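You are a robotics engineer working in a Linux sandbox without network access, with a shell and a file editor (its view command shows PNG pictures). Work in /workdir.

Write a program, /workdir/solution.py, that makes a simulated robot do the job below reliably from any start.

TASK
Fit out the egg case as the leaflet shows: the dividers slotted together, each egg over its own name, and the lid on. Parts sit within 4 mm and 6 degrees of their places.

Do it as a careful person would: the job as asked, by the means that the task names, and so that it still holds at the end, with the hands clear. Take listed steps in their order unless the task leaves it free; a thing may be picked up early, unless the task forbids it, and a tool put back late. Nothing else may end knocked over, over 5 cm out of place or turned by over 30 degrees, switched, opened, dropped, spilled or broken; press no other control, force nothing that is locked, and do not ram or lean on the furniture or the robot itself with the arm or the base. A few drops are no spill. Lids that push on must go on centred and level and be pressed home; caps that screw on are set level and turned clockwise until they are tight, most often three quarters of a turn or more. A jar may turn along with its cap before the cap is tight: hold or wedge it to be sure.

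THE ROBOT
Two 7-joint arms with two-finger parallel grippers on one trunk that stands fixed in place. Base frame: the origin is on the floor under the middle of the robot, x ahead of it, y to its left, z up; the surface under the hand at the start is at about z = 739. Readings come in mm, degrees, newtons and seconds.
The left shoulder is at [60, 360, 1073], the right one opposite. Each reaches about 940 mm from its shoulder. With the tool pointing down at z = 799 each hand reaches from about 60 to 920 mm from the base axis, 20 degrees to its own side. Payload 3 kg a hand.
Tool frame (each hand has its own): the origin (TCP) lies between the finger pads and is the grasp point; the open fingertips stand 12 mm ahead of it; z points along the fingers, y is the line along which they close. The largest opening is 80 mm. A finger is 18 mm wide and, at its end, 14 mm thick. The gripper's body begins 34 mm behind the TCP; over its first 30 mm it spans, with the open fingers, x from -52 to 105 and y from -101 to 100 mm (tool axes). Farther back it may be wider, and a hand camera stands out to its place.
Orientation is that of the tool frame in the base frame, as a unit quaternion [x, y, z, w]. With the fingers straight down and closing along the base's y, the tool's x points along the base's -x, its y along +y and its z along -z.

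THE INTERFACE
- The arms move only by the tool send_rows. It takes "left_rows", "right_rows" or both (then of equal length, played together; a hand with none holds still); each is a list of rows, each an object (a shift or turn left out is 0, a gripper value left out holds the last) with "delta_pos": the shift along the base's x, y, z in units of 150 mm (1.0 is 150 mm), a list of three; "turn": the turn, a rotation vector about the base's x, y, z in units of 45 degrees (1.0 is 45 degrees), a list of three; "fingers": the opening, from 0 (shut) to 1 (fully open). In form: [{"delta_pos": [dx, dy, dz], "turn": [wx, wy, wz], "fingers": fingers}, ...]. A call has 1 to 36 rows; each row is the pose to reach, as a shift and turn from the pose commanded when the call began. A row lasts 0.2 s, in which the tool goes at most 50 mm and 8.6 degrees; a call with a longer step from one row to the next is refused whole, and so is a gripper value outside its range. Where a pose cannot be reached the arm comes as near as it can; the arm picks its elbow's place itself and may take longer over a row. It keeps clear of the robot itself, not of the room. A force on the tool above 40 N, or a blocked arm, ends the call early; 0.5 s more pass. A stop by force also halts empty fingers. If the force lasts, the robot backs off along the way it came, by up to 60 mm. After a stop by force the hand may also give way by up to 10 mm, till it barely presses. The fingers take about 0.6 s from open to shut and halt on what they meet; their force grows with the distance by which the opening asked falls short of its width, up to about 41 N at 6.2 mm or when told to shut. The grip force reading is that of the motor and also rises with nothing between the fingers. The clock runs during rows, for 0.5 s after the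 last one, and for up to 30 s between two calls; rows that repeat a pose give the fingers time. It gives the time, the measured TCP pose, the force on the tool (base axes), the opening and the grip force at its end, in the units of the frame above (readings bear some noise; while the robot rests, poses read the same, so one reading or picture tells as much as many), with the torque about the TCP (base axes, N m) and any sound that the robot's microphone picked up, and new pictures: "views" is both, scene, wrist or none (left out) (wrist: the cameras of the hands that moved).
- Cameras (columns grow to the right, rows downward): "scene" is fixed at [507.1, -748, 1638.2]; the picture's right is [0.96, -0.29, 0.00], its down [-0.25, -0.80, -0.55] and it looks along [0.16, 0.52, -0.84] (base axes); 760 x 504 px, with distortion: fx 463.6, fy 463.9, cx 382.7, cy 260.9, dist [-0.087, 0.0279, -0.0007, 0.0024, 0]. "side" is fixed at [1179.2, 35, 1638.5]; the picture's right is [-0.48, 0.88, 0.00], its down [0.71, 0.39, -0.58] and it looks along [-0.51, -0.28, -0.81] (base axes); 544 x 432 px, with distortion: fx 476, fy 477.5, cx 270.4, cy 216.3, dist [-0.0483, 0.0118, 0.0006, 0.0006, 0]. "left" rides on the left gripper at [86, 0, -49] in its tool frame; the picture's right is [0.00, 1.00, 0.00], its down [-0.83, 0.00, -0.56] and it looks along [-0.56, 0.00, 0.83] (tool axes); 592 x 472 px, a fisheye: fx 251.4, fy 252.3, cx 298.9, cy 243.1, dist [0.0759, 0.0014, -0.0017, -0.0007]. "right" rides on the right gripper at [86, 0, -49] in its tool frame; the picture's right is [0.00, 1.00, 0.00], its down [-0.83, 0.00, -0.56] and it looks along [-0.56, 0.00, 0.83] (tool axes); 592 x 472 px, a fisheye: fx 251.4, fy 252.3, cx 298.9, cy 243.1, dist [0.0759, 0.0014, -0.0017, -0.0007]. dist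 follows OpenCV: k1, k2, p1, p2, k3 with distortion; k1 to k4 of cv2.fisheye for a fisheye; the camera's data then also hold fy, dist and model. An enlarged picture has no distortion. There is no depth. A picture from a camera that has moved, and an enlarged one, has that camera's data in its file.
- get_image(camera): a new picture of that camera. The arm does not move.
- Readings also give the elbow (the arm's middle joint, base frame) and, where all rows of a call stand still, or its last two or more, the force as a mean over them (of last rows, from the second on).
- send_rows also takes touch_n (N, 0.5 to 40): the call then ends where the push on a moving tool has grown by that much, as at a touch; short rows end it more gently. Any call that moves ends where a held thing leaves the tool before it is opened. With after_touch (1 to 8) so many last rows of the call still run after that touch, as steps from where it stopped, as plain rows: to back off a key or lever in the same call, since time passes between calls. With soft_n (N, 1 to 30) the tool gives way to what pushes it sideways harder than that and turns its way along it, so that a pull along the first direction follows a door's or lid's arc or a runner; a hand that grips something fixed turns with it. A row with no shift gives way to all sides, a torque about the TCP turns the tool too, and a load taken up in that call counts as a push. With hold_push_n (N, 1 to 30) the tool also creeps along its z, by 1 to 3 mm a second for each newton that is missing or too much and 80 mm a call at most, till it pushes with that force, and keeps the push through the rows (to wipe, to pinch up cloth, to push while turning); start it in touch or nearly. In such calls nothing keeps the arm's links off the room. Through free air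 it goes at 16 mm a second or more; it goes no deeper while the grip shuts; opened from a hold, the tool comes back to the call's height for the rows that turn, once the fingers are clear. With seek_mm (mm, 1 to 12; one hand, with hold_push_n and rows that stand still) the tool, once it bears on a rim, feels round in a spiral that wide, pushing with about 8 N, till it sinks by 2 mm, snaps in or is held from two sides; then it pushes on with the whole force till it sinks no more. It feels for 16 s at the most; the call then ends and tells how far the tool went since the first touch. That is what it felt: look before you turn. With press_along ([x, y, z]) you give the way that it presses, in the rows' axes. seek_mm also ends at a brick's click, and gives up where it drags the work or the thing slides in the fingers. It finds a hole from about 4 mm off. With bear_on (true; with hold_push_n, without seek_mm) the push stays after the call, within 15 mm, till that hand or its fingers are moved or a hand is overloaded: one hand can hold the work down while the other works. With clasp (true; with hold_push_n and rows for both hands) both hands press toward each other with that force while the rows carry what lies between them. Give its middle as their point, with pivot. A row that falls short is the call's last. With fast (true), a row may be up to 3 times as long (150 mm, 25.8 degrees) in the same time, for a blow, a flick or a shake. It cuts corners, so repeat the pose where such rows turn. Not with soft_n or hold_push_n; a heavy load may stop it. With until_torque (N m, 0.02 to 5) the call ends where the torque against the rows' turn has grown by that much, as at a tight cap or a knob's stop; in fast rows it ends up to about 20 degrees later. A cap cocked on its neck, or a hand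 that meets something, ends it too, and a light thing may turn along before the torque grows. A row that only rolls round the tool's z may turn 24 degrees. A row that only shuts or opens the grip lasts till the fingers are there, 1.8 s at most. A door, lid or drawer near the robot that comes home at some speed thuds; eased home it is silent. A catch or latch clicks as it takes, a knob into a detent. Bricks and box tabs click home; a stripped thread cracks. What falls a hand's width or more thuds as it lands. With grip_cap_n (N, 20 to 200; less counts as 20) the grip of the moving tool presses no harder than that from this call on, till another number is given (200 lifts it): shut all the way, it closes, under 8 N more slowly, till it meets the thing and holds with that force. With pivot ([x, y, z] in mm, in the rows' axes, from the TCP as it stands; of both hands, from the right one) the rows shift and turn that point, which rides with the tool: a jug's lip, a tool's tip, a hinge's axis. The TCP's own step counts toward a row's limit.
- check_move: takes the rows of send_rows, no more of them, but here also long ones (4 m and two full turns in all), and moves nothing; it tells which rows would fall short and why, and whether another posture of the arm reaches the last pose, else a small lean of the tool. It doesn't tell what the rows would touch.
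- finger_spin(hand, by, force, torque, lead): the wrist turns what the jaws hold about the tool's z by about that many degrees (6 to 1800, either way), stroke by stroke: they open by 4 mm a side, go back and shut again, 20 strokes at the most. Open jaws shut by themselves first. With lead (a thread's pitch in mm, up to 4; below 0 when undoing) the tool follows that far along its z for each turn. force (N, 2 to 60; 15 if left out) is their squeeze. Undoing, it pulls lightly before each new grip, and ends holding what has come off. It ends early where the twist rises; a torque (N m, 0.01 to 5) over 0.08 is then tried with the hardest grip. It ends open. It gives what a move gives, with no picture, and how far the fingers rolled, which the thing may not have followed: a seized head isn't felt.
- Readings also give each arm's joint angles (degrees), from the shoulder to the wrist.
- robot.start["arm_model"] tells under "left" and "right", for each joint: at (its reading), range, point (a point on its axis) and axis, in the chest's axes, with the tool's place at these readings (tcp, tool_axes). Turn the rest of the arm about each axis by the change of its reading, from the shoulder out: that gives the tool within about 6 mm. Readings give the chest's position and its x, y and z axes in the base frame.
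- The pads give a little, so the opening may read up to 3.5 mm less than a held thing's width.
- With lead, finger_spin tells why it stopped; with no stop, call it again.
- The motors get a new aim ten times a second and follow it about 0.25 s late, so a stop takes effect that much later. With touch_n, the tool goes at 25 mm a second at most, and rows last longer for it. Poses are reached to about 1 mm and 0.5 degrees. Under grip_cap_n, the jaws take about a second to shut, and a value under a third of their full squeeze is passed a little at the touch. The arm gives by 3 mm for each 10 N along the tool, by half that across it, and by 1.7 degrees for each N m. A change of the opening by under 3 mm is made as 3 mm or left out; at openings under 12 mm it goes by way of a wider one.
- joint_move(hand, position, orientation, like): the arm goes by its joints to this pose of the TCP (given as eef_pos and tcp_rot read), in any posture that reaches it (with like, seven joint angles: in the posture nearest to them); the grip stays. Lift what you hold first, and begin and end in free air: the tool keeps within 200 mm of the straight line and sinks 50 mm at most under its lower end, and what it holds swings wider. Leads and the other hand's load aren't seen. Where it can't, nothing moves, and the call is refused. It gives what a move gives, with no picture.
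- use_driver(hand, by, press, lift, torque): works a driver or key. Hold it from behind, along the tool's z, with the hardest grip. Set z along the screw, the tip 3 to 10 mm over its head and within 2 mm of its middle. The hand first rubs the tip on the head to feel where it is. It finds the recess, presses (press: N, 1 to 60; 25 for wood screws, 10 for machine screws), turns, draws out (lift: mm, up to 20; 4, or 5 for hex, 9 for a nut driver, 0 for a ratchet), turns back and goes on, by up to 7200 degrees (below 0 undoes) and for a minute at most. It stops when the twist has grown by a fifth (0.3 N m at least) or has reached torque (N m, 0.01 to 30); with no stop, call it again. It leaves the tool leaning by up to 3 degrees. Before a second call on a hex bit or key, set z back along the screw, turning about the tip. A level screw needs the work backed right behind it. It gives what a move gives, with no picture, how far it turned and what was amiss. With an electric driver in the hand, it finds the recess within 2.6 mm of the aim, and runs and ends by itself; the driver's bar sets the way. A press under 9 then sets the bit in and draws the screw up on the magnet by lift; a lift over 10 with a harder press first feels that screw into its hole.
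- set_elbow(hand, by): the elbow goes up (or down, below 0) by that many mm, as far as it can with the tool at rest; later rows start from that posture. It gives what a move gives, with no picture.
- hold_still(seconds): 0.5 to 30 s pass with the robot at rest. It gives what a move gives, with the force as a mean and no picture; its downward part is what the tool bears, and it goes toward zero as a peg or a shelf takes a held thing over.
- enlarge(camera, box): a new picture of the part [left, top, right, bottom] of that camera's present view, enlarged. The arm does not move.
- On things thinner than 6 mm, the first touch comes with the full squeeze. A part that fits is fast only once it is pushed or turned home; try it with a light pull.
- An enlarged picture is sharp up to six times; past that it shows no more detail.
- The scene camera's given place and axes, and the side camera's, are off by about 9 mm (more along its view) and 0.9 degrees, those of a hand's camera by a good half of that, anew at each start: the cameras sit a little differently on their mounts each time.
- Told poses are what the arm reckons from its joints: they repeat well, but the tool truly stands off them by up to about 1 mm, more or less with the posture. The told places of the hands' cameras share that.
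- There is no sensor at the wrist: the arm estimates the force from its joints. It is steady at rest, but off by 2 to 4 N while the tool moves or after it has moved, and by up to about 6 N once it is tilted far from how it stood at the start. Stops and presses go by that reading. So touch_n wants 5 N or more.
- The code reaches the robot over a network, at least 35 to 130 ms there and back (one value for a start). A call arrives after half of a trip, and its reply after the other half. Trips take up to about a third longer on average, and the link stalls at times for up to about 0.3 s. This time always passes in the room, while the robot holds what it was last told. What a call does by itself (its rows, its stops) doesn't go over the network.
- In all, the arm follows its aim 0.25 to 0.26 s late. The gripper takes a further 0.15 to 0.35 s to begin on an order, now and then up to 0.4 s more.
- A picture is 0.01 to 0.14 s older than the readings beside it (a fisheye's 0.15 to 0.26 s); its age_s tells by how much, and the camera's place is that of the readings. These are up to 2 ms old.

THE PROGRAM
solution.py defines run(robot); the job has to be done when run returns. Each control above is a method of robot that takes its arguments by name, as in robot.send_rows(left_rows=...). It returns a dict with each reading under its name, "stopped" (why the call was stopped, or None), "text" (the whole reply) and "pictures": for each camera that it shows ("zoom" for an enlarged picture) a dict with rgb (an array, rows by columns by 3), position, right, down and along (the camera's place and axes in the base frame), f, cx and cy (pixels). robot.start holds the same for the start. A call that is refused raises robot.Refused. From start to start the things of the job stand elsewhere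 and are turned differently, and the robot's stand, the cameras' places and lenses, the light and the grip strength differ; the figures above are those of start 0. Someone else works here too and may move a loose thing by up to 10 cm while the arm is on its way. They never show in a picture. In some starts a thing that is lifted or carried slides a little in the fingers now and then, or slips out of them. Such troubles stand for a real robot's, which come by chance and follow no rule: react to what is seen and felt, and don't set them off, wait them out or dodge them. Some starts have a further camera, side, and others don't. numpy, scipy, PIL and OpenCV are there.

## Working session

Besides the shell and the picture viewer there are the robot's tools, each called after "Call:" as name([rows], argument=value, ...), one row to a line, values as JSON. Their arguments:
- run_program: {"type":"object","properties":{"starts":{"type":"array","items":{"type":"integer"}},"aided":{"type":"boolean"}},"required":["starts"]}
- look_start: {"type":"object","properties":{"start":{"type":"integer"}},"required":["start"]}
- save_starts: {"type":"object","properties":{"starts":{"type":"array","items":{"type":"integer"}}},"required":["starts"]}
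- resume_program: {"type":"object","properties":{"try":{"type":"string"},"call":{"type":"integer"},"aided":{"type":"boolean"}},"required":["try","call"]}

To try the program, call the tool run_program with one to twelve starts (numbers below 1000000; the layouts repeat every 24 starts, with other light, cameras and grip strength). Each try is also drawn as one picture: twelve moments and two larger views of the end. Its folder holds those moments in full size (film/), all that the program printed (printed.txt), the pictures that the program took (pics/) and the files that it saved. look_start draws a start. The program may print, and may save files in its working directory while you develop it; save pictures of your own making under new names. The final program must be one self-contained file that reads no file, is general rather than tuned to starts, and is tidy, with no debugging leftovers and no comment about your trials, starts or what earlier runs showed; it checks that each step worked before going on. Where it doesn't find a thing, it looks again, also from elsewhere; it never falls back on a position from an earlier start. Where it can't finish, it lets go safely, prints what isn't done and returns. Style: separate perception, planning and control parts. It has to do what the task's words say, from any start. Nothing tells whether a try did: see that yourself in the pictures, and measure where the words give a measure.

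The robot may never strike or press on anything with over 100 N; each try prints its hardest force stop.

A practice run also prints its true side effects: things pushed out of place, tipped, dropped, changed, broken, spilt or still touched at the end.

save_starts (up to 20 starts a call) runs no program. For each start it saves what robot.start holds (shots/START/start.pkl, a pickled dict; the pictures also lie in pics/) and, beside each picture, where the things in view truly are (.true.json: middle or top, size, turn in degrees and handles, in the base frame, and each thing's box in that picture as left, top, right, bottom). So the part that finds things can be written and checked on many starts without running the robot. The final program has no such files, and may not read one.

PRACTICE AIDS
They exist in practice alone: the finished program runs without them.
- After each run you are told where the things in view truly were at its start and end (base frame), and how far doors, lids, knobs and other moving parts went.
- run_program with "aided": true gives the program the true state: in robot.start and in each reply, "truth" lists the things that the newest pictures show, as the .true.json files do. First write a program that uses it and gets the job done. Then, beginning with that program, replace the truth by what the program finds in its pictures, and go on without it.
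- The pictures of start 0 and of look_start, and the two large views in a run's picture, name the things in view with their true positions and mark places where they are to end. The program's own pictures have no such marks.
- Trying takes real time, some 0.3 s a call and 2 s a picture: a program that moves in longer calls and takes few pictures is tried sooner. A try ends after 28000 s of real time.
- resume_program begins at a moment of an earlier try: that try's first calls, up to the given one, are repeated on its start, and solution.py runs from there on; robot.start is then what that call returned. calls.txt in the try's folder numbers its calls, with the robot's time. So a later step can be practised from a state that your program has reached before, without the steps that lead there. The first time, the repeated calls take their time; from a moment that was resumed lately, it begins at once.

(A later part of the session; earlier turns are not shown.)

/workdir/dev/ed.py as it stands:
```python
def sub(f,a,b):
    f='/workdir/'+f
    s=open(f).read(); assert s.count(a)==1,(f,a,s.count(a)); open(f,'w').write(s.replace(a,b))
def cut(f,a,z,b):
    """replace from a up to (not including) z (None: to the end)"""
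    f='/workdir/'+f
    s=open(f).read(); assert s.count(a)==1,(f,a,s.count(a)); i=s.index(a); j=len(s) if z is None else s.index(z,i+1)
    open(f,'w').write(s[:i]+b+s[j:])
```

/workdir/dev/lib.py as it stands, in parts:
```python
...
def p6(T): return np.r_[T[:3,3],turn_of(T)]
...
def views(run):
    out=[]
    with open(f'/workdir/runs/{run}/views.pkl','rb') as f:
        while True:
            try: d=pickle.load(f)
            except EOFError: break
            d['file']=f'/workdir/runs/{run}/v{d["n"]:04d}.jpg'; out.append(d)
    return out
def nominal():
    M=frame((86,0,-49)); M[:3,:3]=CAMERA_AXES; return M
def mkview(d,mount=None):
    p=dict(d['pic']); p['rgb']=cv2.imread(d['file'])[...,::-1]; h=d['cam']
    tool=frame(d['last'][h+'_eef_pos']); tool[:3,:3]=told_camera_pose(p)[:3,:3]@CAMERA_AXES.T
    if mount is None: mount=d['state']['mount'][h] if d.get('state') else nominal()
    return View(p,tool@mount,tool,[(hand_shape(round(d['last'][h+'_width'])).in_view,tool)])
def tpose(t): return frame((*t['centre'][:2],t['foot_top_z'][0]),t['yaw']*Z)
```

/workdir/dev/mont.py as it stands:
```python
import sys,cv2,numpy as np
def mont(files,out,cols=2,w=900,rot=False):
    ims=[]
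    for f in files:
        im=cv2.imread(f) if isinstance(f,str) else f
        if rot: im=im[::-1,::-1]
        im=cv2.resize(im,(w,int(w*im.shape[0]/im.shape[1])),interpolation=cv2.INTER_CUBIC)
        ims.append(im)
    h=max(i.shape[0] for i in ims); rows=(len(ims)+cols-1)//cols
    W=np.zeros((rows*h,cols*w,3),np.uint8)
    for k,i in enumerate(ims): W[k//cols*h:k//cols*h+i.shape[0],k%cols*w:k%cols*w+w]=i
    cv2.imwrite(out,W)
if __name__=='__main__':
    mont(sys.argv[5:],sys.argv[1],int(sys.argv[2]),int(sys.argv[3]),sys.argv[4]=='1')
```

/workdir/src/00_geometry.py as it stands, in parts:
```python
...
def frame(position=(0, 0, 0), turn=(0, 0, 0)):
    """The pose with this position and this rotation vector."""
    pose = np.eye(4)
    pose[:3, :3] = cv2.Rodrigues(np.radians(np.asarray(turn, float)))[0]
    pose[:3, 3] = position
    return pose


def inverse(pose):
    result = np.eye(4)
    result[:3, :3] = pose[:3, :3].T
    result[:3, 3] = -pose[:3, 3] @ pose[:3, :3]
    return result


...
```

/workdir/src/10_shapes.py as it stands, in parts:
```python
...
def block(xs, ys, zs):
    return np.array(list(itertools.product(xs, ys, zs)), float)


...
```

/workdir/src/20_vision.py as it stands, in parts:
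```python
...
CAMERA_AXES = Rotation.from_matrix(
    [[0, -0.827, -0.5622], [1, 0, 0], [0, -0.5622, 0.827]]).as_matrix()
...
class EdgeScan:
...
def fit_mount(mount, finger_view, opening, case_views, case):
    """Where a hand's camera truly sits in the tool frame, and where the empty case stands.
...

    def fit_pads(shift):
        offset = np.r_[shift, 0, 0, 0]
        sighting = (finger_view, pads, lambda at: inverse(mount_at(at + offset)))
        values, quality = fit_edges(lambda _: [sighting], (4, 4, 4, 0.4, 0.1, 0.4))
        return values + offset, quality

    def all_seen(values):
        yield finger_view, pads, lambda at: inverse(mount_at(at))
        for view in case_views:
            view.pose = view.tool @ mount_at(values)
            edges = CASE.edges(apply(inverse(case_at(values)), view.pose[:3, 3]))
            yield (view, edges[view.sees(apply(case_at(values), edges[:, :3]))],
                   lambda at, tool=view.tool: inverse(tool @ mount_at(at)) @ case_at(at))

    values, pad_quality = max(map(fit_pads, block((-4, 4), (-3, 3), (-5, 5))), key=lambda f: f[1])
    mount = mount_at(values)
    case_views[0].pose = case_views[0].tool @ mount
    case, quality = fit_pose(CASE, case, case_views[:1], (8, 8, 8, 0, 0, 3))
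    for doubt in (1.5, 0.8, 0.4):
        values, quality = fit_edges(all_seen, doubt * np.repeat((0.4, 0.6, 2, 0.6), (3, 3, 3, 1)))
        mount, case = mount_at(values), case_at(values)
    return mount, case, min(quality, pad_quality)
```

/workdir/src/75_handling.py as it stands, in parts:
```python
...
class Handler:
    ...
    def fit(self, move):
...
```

View /workdir/pics/a.png

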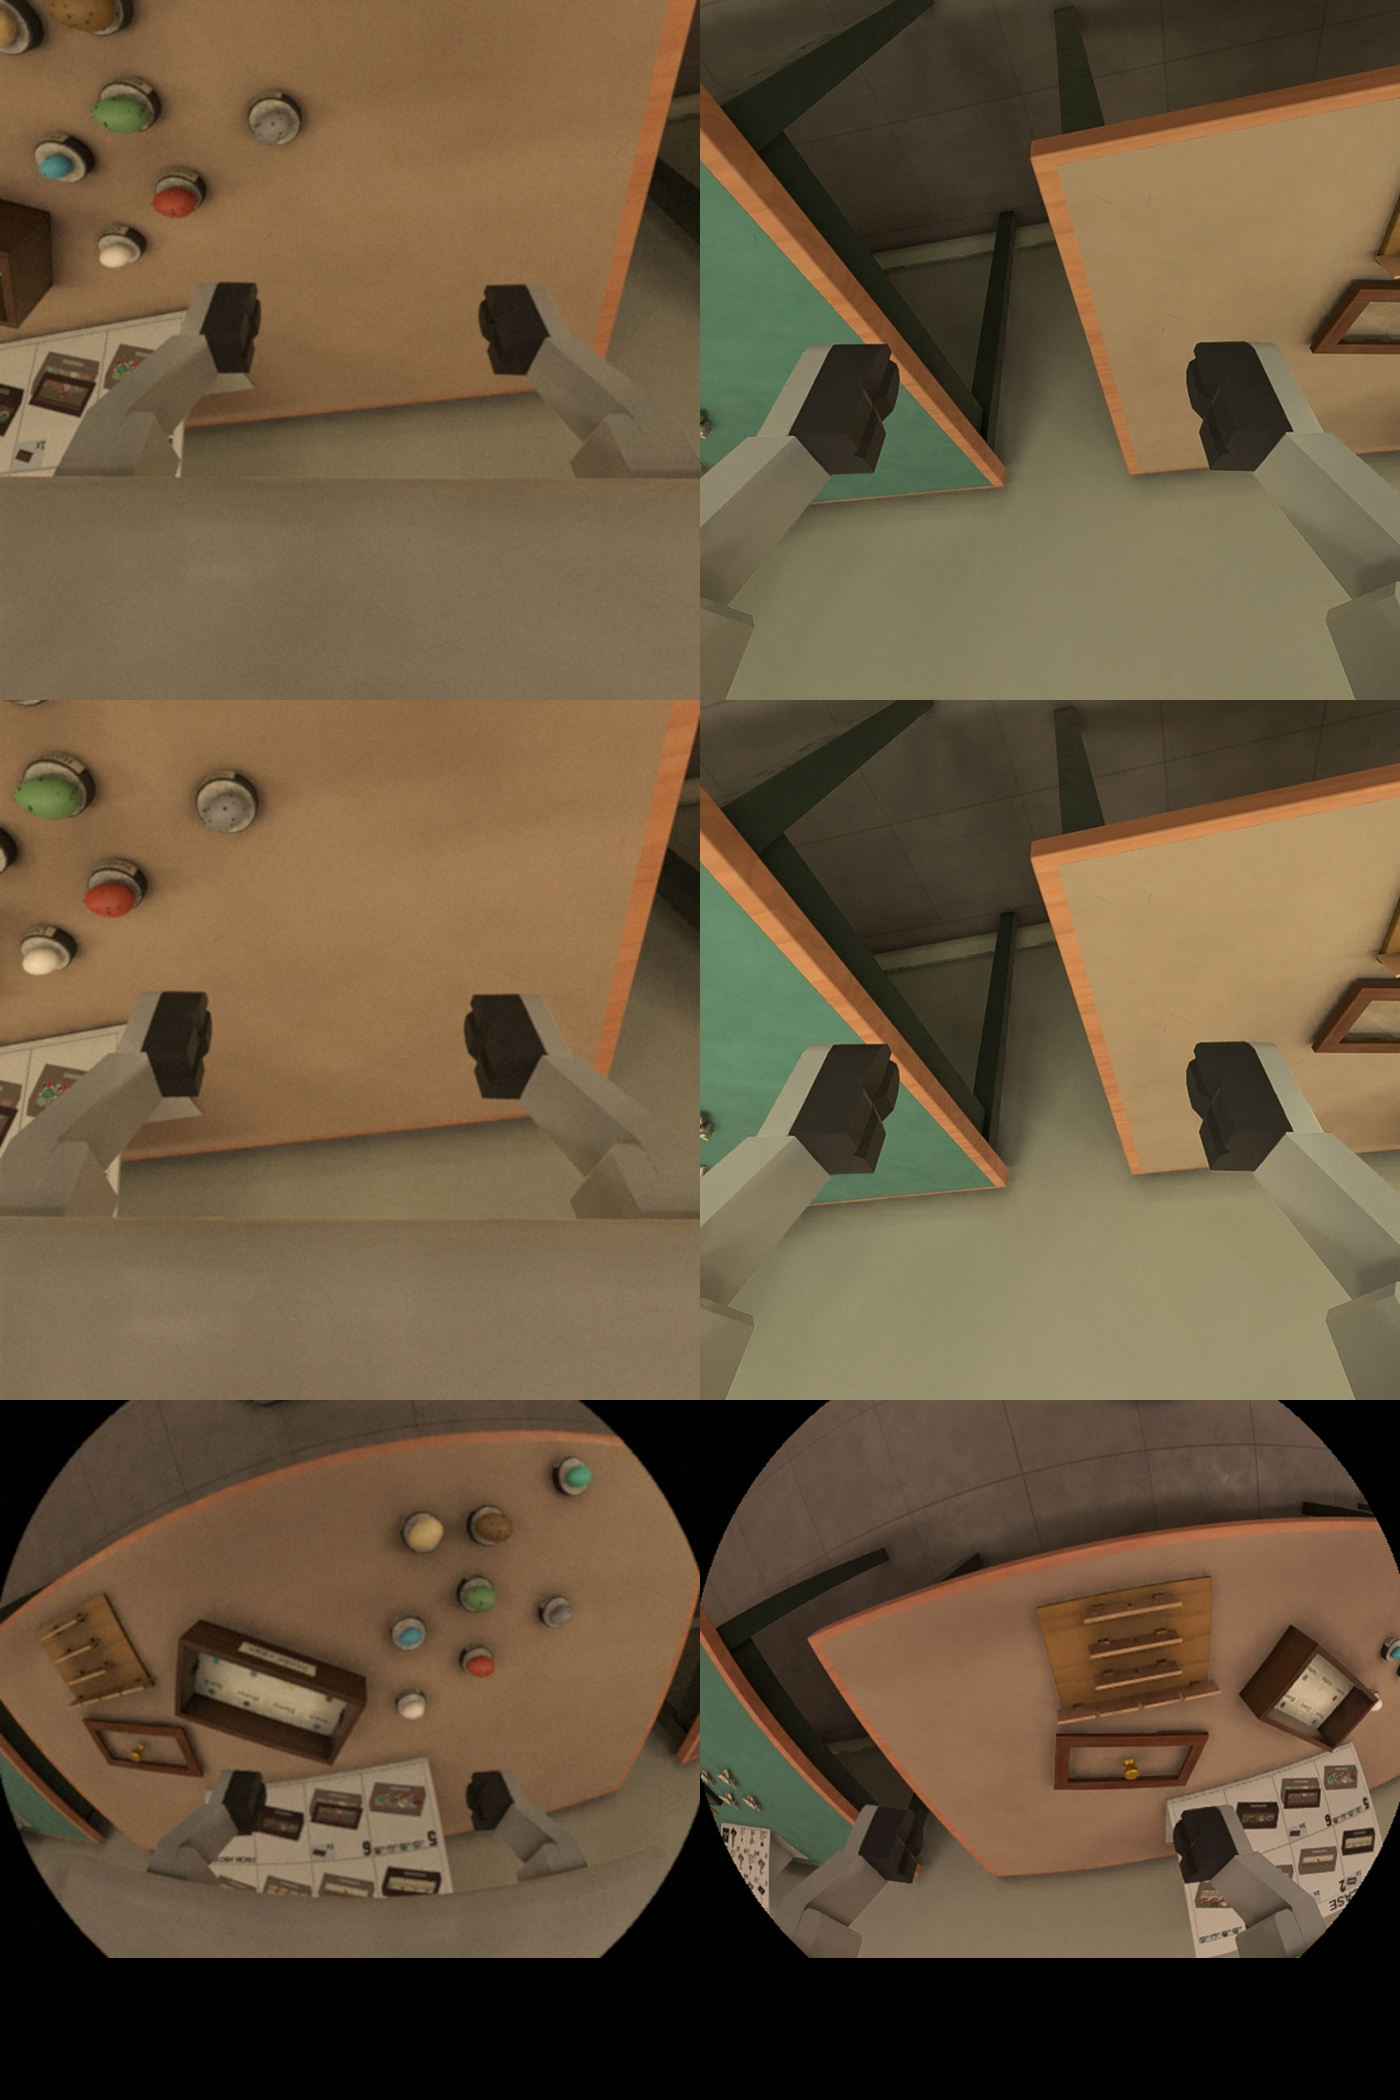

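```bash
cd /workdir/dev && python3 - <<'E'
from ed import *
sub('20_vision.py','''    def fit_pads(shift):
        offset = np.r_[shift, 0, 0, 0]
''','''    def fit_pads(shift):
        offset = np.r_[CAMERA_AXES @ shift, 0, 0, 0]
''')
sub('20_vision.py','''    values, pad_quality = max(map(fit_pads, block((-4, 4), (-3, 3), (-5, 5))), key=lambda f: f[1])
''','''    shifts = block((-4, 4), (-4, 4), range(-24, 25, 8))  # the doubt is greatest along the view
    values, pad_quality = max(map(fit_pads, shifts), key=lambda fit: fit[1])
''')
E
cat > t30.py <<'E'
from lib import *
import time,re
for run in sys.argv[1:]:
    run=run.split('/')[-1]; vs=views(run)
    T=vs[2]['truth']; case=tpose([t for t in T if t['name']=='egg case'][0])
    for k in (2,6):
        cv=[mkview(d,nominal()) for d in vs[k:k+3]]; d=vs[k+3]; pv=mkview(d,nominal())
        t=time.time()
        m,c,q=fit_mount(nominal(),pv,d['last'][d['cam']+'_width'],cv[::-1],case@frame((3,-3,4)))
        print(run,d['cam'],p6(inverse(nominal())@m),p6(inverse(case)@c),round(q,2),round(time.time()-t,1))
E
python3 t30.py ../runs/016_*
```

```text
016_start10 left [-1.46 -2.35 -4.14  0.32 -0.25  0.65] [ 0.01 -0.52  0.49  0.    0.   -0.01] 0.86 1.1
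016_start10 right [-2.81 -0.84 -1.47 -0.04  0.05  0.26] [-1.26 -0.85  0.43  0.    0.    0.17] 0.87 1.0
016_start11 left [-3.7  -6.04  3.47  0.04 -0.15  0.11] [-0.34 -0.43 -0.45  0.    0.   -0.25] 0.83 1.1
016_start11 right [ 4.31 -2.3  -7.72 -0.31  0.35 -0.21] [-0.18 -0.05 -1.01  0.    0.   -0.19] 0.85 1.0
016_start12 left [ -6.39   0.12 -10.15  -0.24   0.34  -0.41] [-0.9   0.83  1.75  0.    0.   -0.17] 0.76 1.2
016_start12 right [  0.08 -10.09   4.23  -0.11  -1.83   2.15] [16.71 -8.44  5.61  0.    0.   -2.37] 0.43 1.2
016_start13 left [ 1.27  1.49 -6.05  0.61 -0.07 -0.67] [ 0.57 -0.83  0.35  0.    0.    0.02] 0.85 1.1
016_start13 right [ 0.09  5.19 -6.31  0.39 -0.12 -0.39] [ 0.16 -0.56 -0.22  0.    0.    0.17] 0.79 1.2
016_start14 left [-0.8  -2.35 11.06 -0.21  0.21  0.22] [ 1.26 -0.27  0.85  0.    0.    0.01] 0.78 1.2
016_start14 right [-0.38  1.38 -2.11  0.39 -0.18  0.42] [-0.69 -0.41  0.73  0.    0.    0.28] 0.82 1.0
016_start15 left [ 6.21 -1.93  8.45 -0.2   0.02 -0.53] [ 0.28 -0.02 -0.21  0.    0.    0.32] 0.88 1.0
016_start15 right [0.   2.55 0.5  0.13 0.27 0.53] [-0.92 -0.83 -0.65  0.    0.    0.21] 0.8 1.0
016_start16 left [ 3.46 -2.96 -8.56 -0.41  0.17 -0.06] [-0.74 -0.48 -1.03  0.    0.    0.19] 0.89 1.0
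016_start16 right [4.53 0.25 1.28 0.92 0.24 0.1 ] [-0.24 -1.15 -1.19  0.    0.   -0.29] 0.75 1.1
016_start17 left [  0.72  -1.77 -12.46   0.01  -0.53  -0.08] [-0.02 -0.27  0.01  0.    0.    0.05] 0.85 1.1
016_start17 right [-4.92 -2.81 -2.79  0.22  0.25 -0.26] [-0.24 -0.57 -0.35  0.    0.    0.43] 0.84 1.0
016_start18 left [ 0.31 -2.37 -9.04  0.05  0.64 -0.16] [ 0.79  0.37 -0.22  0.    0.    0.62] 0.89 1.1
016_start18 right [-0.9   3.62 -0.66  0.23 -0.   -0.27] [ 0.2  -0.36 -0.66  0.    0.    0.48] 0.82 1.0
016_start20 left [ 0.64  0.43 -2.   -0.37 -0.15  0.22] [ 0.68 -0.44  0.15  0.    0.    0.19] 0.84 1.0
016_start20 right [ 0.51  1.34 -6.95  0.35 -0.11  0.22] [0.23 0.44 0.29 0.   0.   0.15] 0.78 1.0
016_start21 left [ 3.57  2.4   9.09  0.12 -0.36  0.05] [ 0.44  0.41 -0.6   0.    0.   -0.34] 0.81 1.0
016_start21 right [ 0.02  2.63  4.78 -0.66  0.25  0.39] [-0.32  0.45 -0.67  0.    0.   -0.48] 0.85 1.1
016_start22 left [ 4.42  4.33  0.5   0.29 -0.72  0.28] [ 0.67  0.13 -0.26  0.    0.    0.05] 0.8 0.9
016_start22 right [-3.9  -1.92 -7.77 -0.27  0.47  0.2 ] [ 0.31 -0.41 -1.17  0.    0.    0.32] 0.85 1.1Traceback (most recent call last):
  File "<stdin>", line 2, in <module>
  File "/workdir/dev/ed.py", line 3, in sub
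    s=open(f).read(); assert s.count(a)==1,(f,a,s.count(a)); open(f,'w').write(s.replace(a,b))
      ~~~~^^^
FileNotFoundError: [Errno 2] No such file or directory: '/workdir/20_vision.py'
```

```bash
cd /workdir/dev && cat ed.py; python3 - <<'E'
from ed import *
sub('src/20_vision.py','''    def fit_pads(shift):
        offset = np.r_[shift, 0, 0, 0]
''','''    def fit_pads(shift):
        offset = np.r_[CAMERA_AXES @ shift, 0, 0, 0]
''')
sub('src/20_vision.py','''    values, pad_quality = max(map(fit_pads, block((-4, 4), (-3, 3), (-5, 5))), key=lambda f: f[1])
''','''    shifts = block((-4, 4), (-4, 4), range(-24, 25, 8))  # the doubt is greatest along the view
    values, pad_quality = max(map(fit_pads, shifts), key=lambda fit: fit[1])
''')
E
python3 t30.py ../runs/016_*
```

```text
def sub(f,a,b):
    f='/workdir/'+f
    s=open(f).read(); assert s.count(a)==1,(f,a,s.count(a)); open(f,'w').write(s.replace(a,b))
def cut(f,a,z,b):
    """replace from a up to (not including) z (None: to the end)"""
    f='/workdir/'+f
    s=open(f).read(); assert s.count(a)==1,(f,a,s.count(a)); i=s.index(a); j=len(s) if z is None else s.index(z,i+1)
    open(f,'w').write(s[:i]+b+s[j:])
016_start10 left [-1.46 -2.35 -4.14  0.32 -0.25  0.65] [ 0.01 -0.52  0.49  0.    0.   -0.01] 0.86 1.7
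016_start10 right [-2.81 -0.84 -1.47 -0.04  0.05  0.26] [-1.26 -0.85  0.43  0.    0.    0.17] 0.87 1.6
016_start11 left [-3.7  -6.04  3.47  0.04 -0.15  0.11] [-0.34 -0.43 -0.45  0.    0.   -0.25] 0.83 1.6
016_start11 right [ 4.31 -2.3  -7.72 -0.31  0.35 -0.21] [-0.18 -0.05 -1.01  0.    0.   -0.19] 0.85 1.6
016_start12 left [ -6.39   0.12 -10.15  -0.24   0.34  -0.41] [-0.9   0.83  1.75  0.    0.   -0.16] 0.76 1.5
016_start12 right [ 1.05 -3.86 17.22 -0.28  0.45  0.02] [ 0.2   0.16 -0.31  0.    0.    0.03] 0.83 1.5
016_start13 left [ 1.27  1.49 -6.05  0.61 -0.07 -0.67] [ 0.57 -0.83  0.35  0.    0.    0.02] 0.85 1.5
016_start13 right [ 0.09  5.19 -6.31  0.39 -0.12 -0.39] [ 0.16 -0.56 -0.22  0.    0.    0.17] 0.79 1.7
016_start14 left [-0.8  -2.35 11.06 -0.21  0.21  0.22] [ 1.26 -0.27  0.85  0.    0.    0.01] 0.78 1.6
016_start14 right [-0.38  1.38 -2.11  0.39 -0.18  0.42] [-0.69 -0.41  0.73  0.    0.    0.28] 0.82 1.5
016_start15 left [ 6.21 -1.93  8.45 -0.2   0.02 -0.53] [ 0.28 -0.02 -0.21  0.    0.    0.32] 0.88 1.5
016_start15 right [0.   2.55 0.5  0.13 0.27 0.53] [-0.92 -0.83 -0.65  0.    0.    0.21] 0.8 1.6
016_start16 left [ 3.46 -2.96 -8.56 -0.41  0.17 -0.06] [-0.74 -0.48 -1.03  0.    0.    0.19] 0.89 1.5
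016_start16 right [4.53 0.25 1.28 0.92 0.24 0.1 ] [-0.24 -1.15 -1.19  0.    0.   -0.29] 0.75 1.6
016_start17 left [  0.72  -1.77 -12.46   0.01  -0.53  -0.08] [-0.02 -0.27  0.01  0.    0.    0.05] 0.85 1.6
016_start17 right [-4.92 -2.81 -2.79  0.22  0.25 -0.26] [-0.24 -0.57 -0.35  0.    0.    0.43] 0.84 1.5
016_start18 left [ 0.31 -2.37 -9.04  0.05  0.64 -0.16] [ 0.79  0.37 -0.22  0.    0.    0.62] 0.89 1.6
016_start18 right [-0.9   3.61 -0.66  0.23 -0.   -0.27] [ 0.2  -0.36 -0.66  0.    0.    0.48] 0.82 1.6
016_start20 left [ 0.64  0.43 -2.   -0.37 -0.15  0.22] [ 0.68 -0.44  0.15  0.    0.    0.19] 0.84 1.6
016_start20 right [ 0.51  1.34 -6.95  0.35 -0.11  0.22] [0.23 0.44 0.29 0.   0.   0.15] 0.78 1.6
016_start21 left [ 3.57  2.4   9.09  0.12 -0.36  0.05] [ 0.44  0.41 -0.6   0.    0.   -0.34] 0.81 1.6
016_start21 right [ 0.02  2.63  4.78 -0.66  0.25  0.39] [-0.32  0.45 -0.67  0.    0.   -0.48] 0.85 1.7
016_start22 left [ 4.43  4.34  0.51  0.29 -0.72  0.28] [ 0.68  0.14 -0.28  0.    0.    0.05] 0.8 1.5
016_start22 right [-3.9  -1.92 -7.77 -0.27  0.47  0.2 ] [ 0.31 -0.41 -1.17  0.    0.    0.32] 0.85 1.7
```

```bash
cd /workdir && for r in 016_start18 016_start16 016_start20 012_start2; do echo $r; grep -v '   off' runs/$r/log.txt | grep -B4 -m1 SETBACK | sed -E 's/ q \[[^]]*\]//' | cut -c1-250; done; python3 dev/mont.py pics/a.png 3 560 0 $(ls runs/016_start18/v*.jpg | tail -3) $(ls runs/016_start16/v*.jpg | tail -3)
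```

```text
016_start18
grasp err [ 0.38  0.04 -0.  ] [ 0.25  0.07 -0.14]
#69 126.0 r 1  [743.6, -314.0, 778.1] F [0.9, -0.6, 1.0] w 3.4 
#70 127.6 r 5  [743.4, -314.5, 793.8] F [0.4, 0.1, -1.8] w 3.4 
#71 129.0 r 22  [743.5, -313.8, 838.4] F [0.1, 0.1, -1.4] w 0.0 stopped in row 4 (right hand): the held thing left the tool; the commanded pose is now the measured one
SETBACK the middle short divider slipped out of the fingers
016_start16
grasp err [0.25 0.22 0.03] [-0.08 -0.06 -0.01]
#290 482.9 r 1  [835.8, -477.4, 760.4] F [0.2, 0.0, -0.3] w 21.3 
#291 484.4 r 5  [835.4, -477.5, 774.3] F [0.6, 0.4, -5.3] w 20.1 
#292 487.0 r 15  [769.2, -340.1, 828.3] F [0.8, -1.9, 0.1] w 0.0 stopped in row 9 (right hand): the held thing left the tool; the commanded pose is now the measured one
SETBACK the lid slipped out of the fingers
016_start20
grasp err [ 0.2  -0.03 -0.67] [ 0.06 -0.22  0.03]
#238 398.9 r 1  [851.2, -258.7, 758.0] F [-0.1, -0.6, -1.1] w 21.0 
#239 400.4 r 5  [851.3, -259.1, 773.1] F [-0.3, -1.3, -3.5] w 21.0 
#240 401.8 r 14  [850.4, -258.3, 820.0] F [-0.7, -0.2, 0.2] w 0.0 stopped in row 4 (right hand): the held thing left the tool; the commanded pose is now the measured one
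SETBACK the lid slipped out of the fingers
012_start2
grasp err [ 0.45  0.12 -0.07] [ 0.   -0.16  0.15]
#54 101.0 r 1  [783.1, -265.9, 762.6] F [1.7, -0.5, 1.1] w 3.6 
#55 102.7 r 5  [782.6, -266.0, 777.8] F [0.2, -0.8, -4.1] w 3.6 
#56 104.5 r 17  [775.5, -250.4, 822.0] F [0.5, -0.7, -0.1] w 0.0 stopped in row 5 (right hand): the held thing left the tool; the commanded pose is now the measured one
SETBACK the right hand did not get through
```

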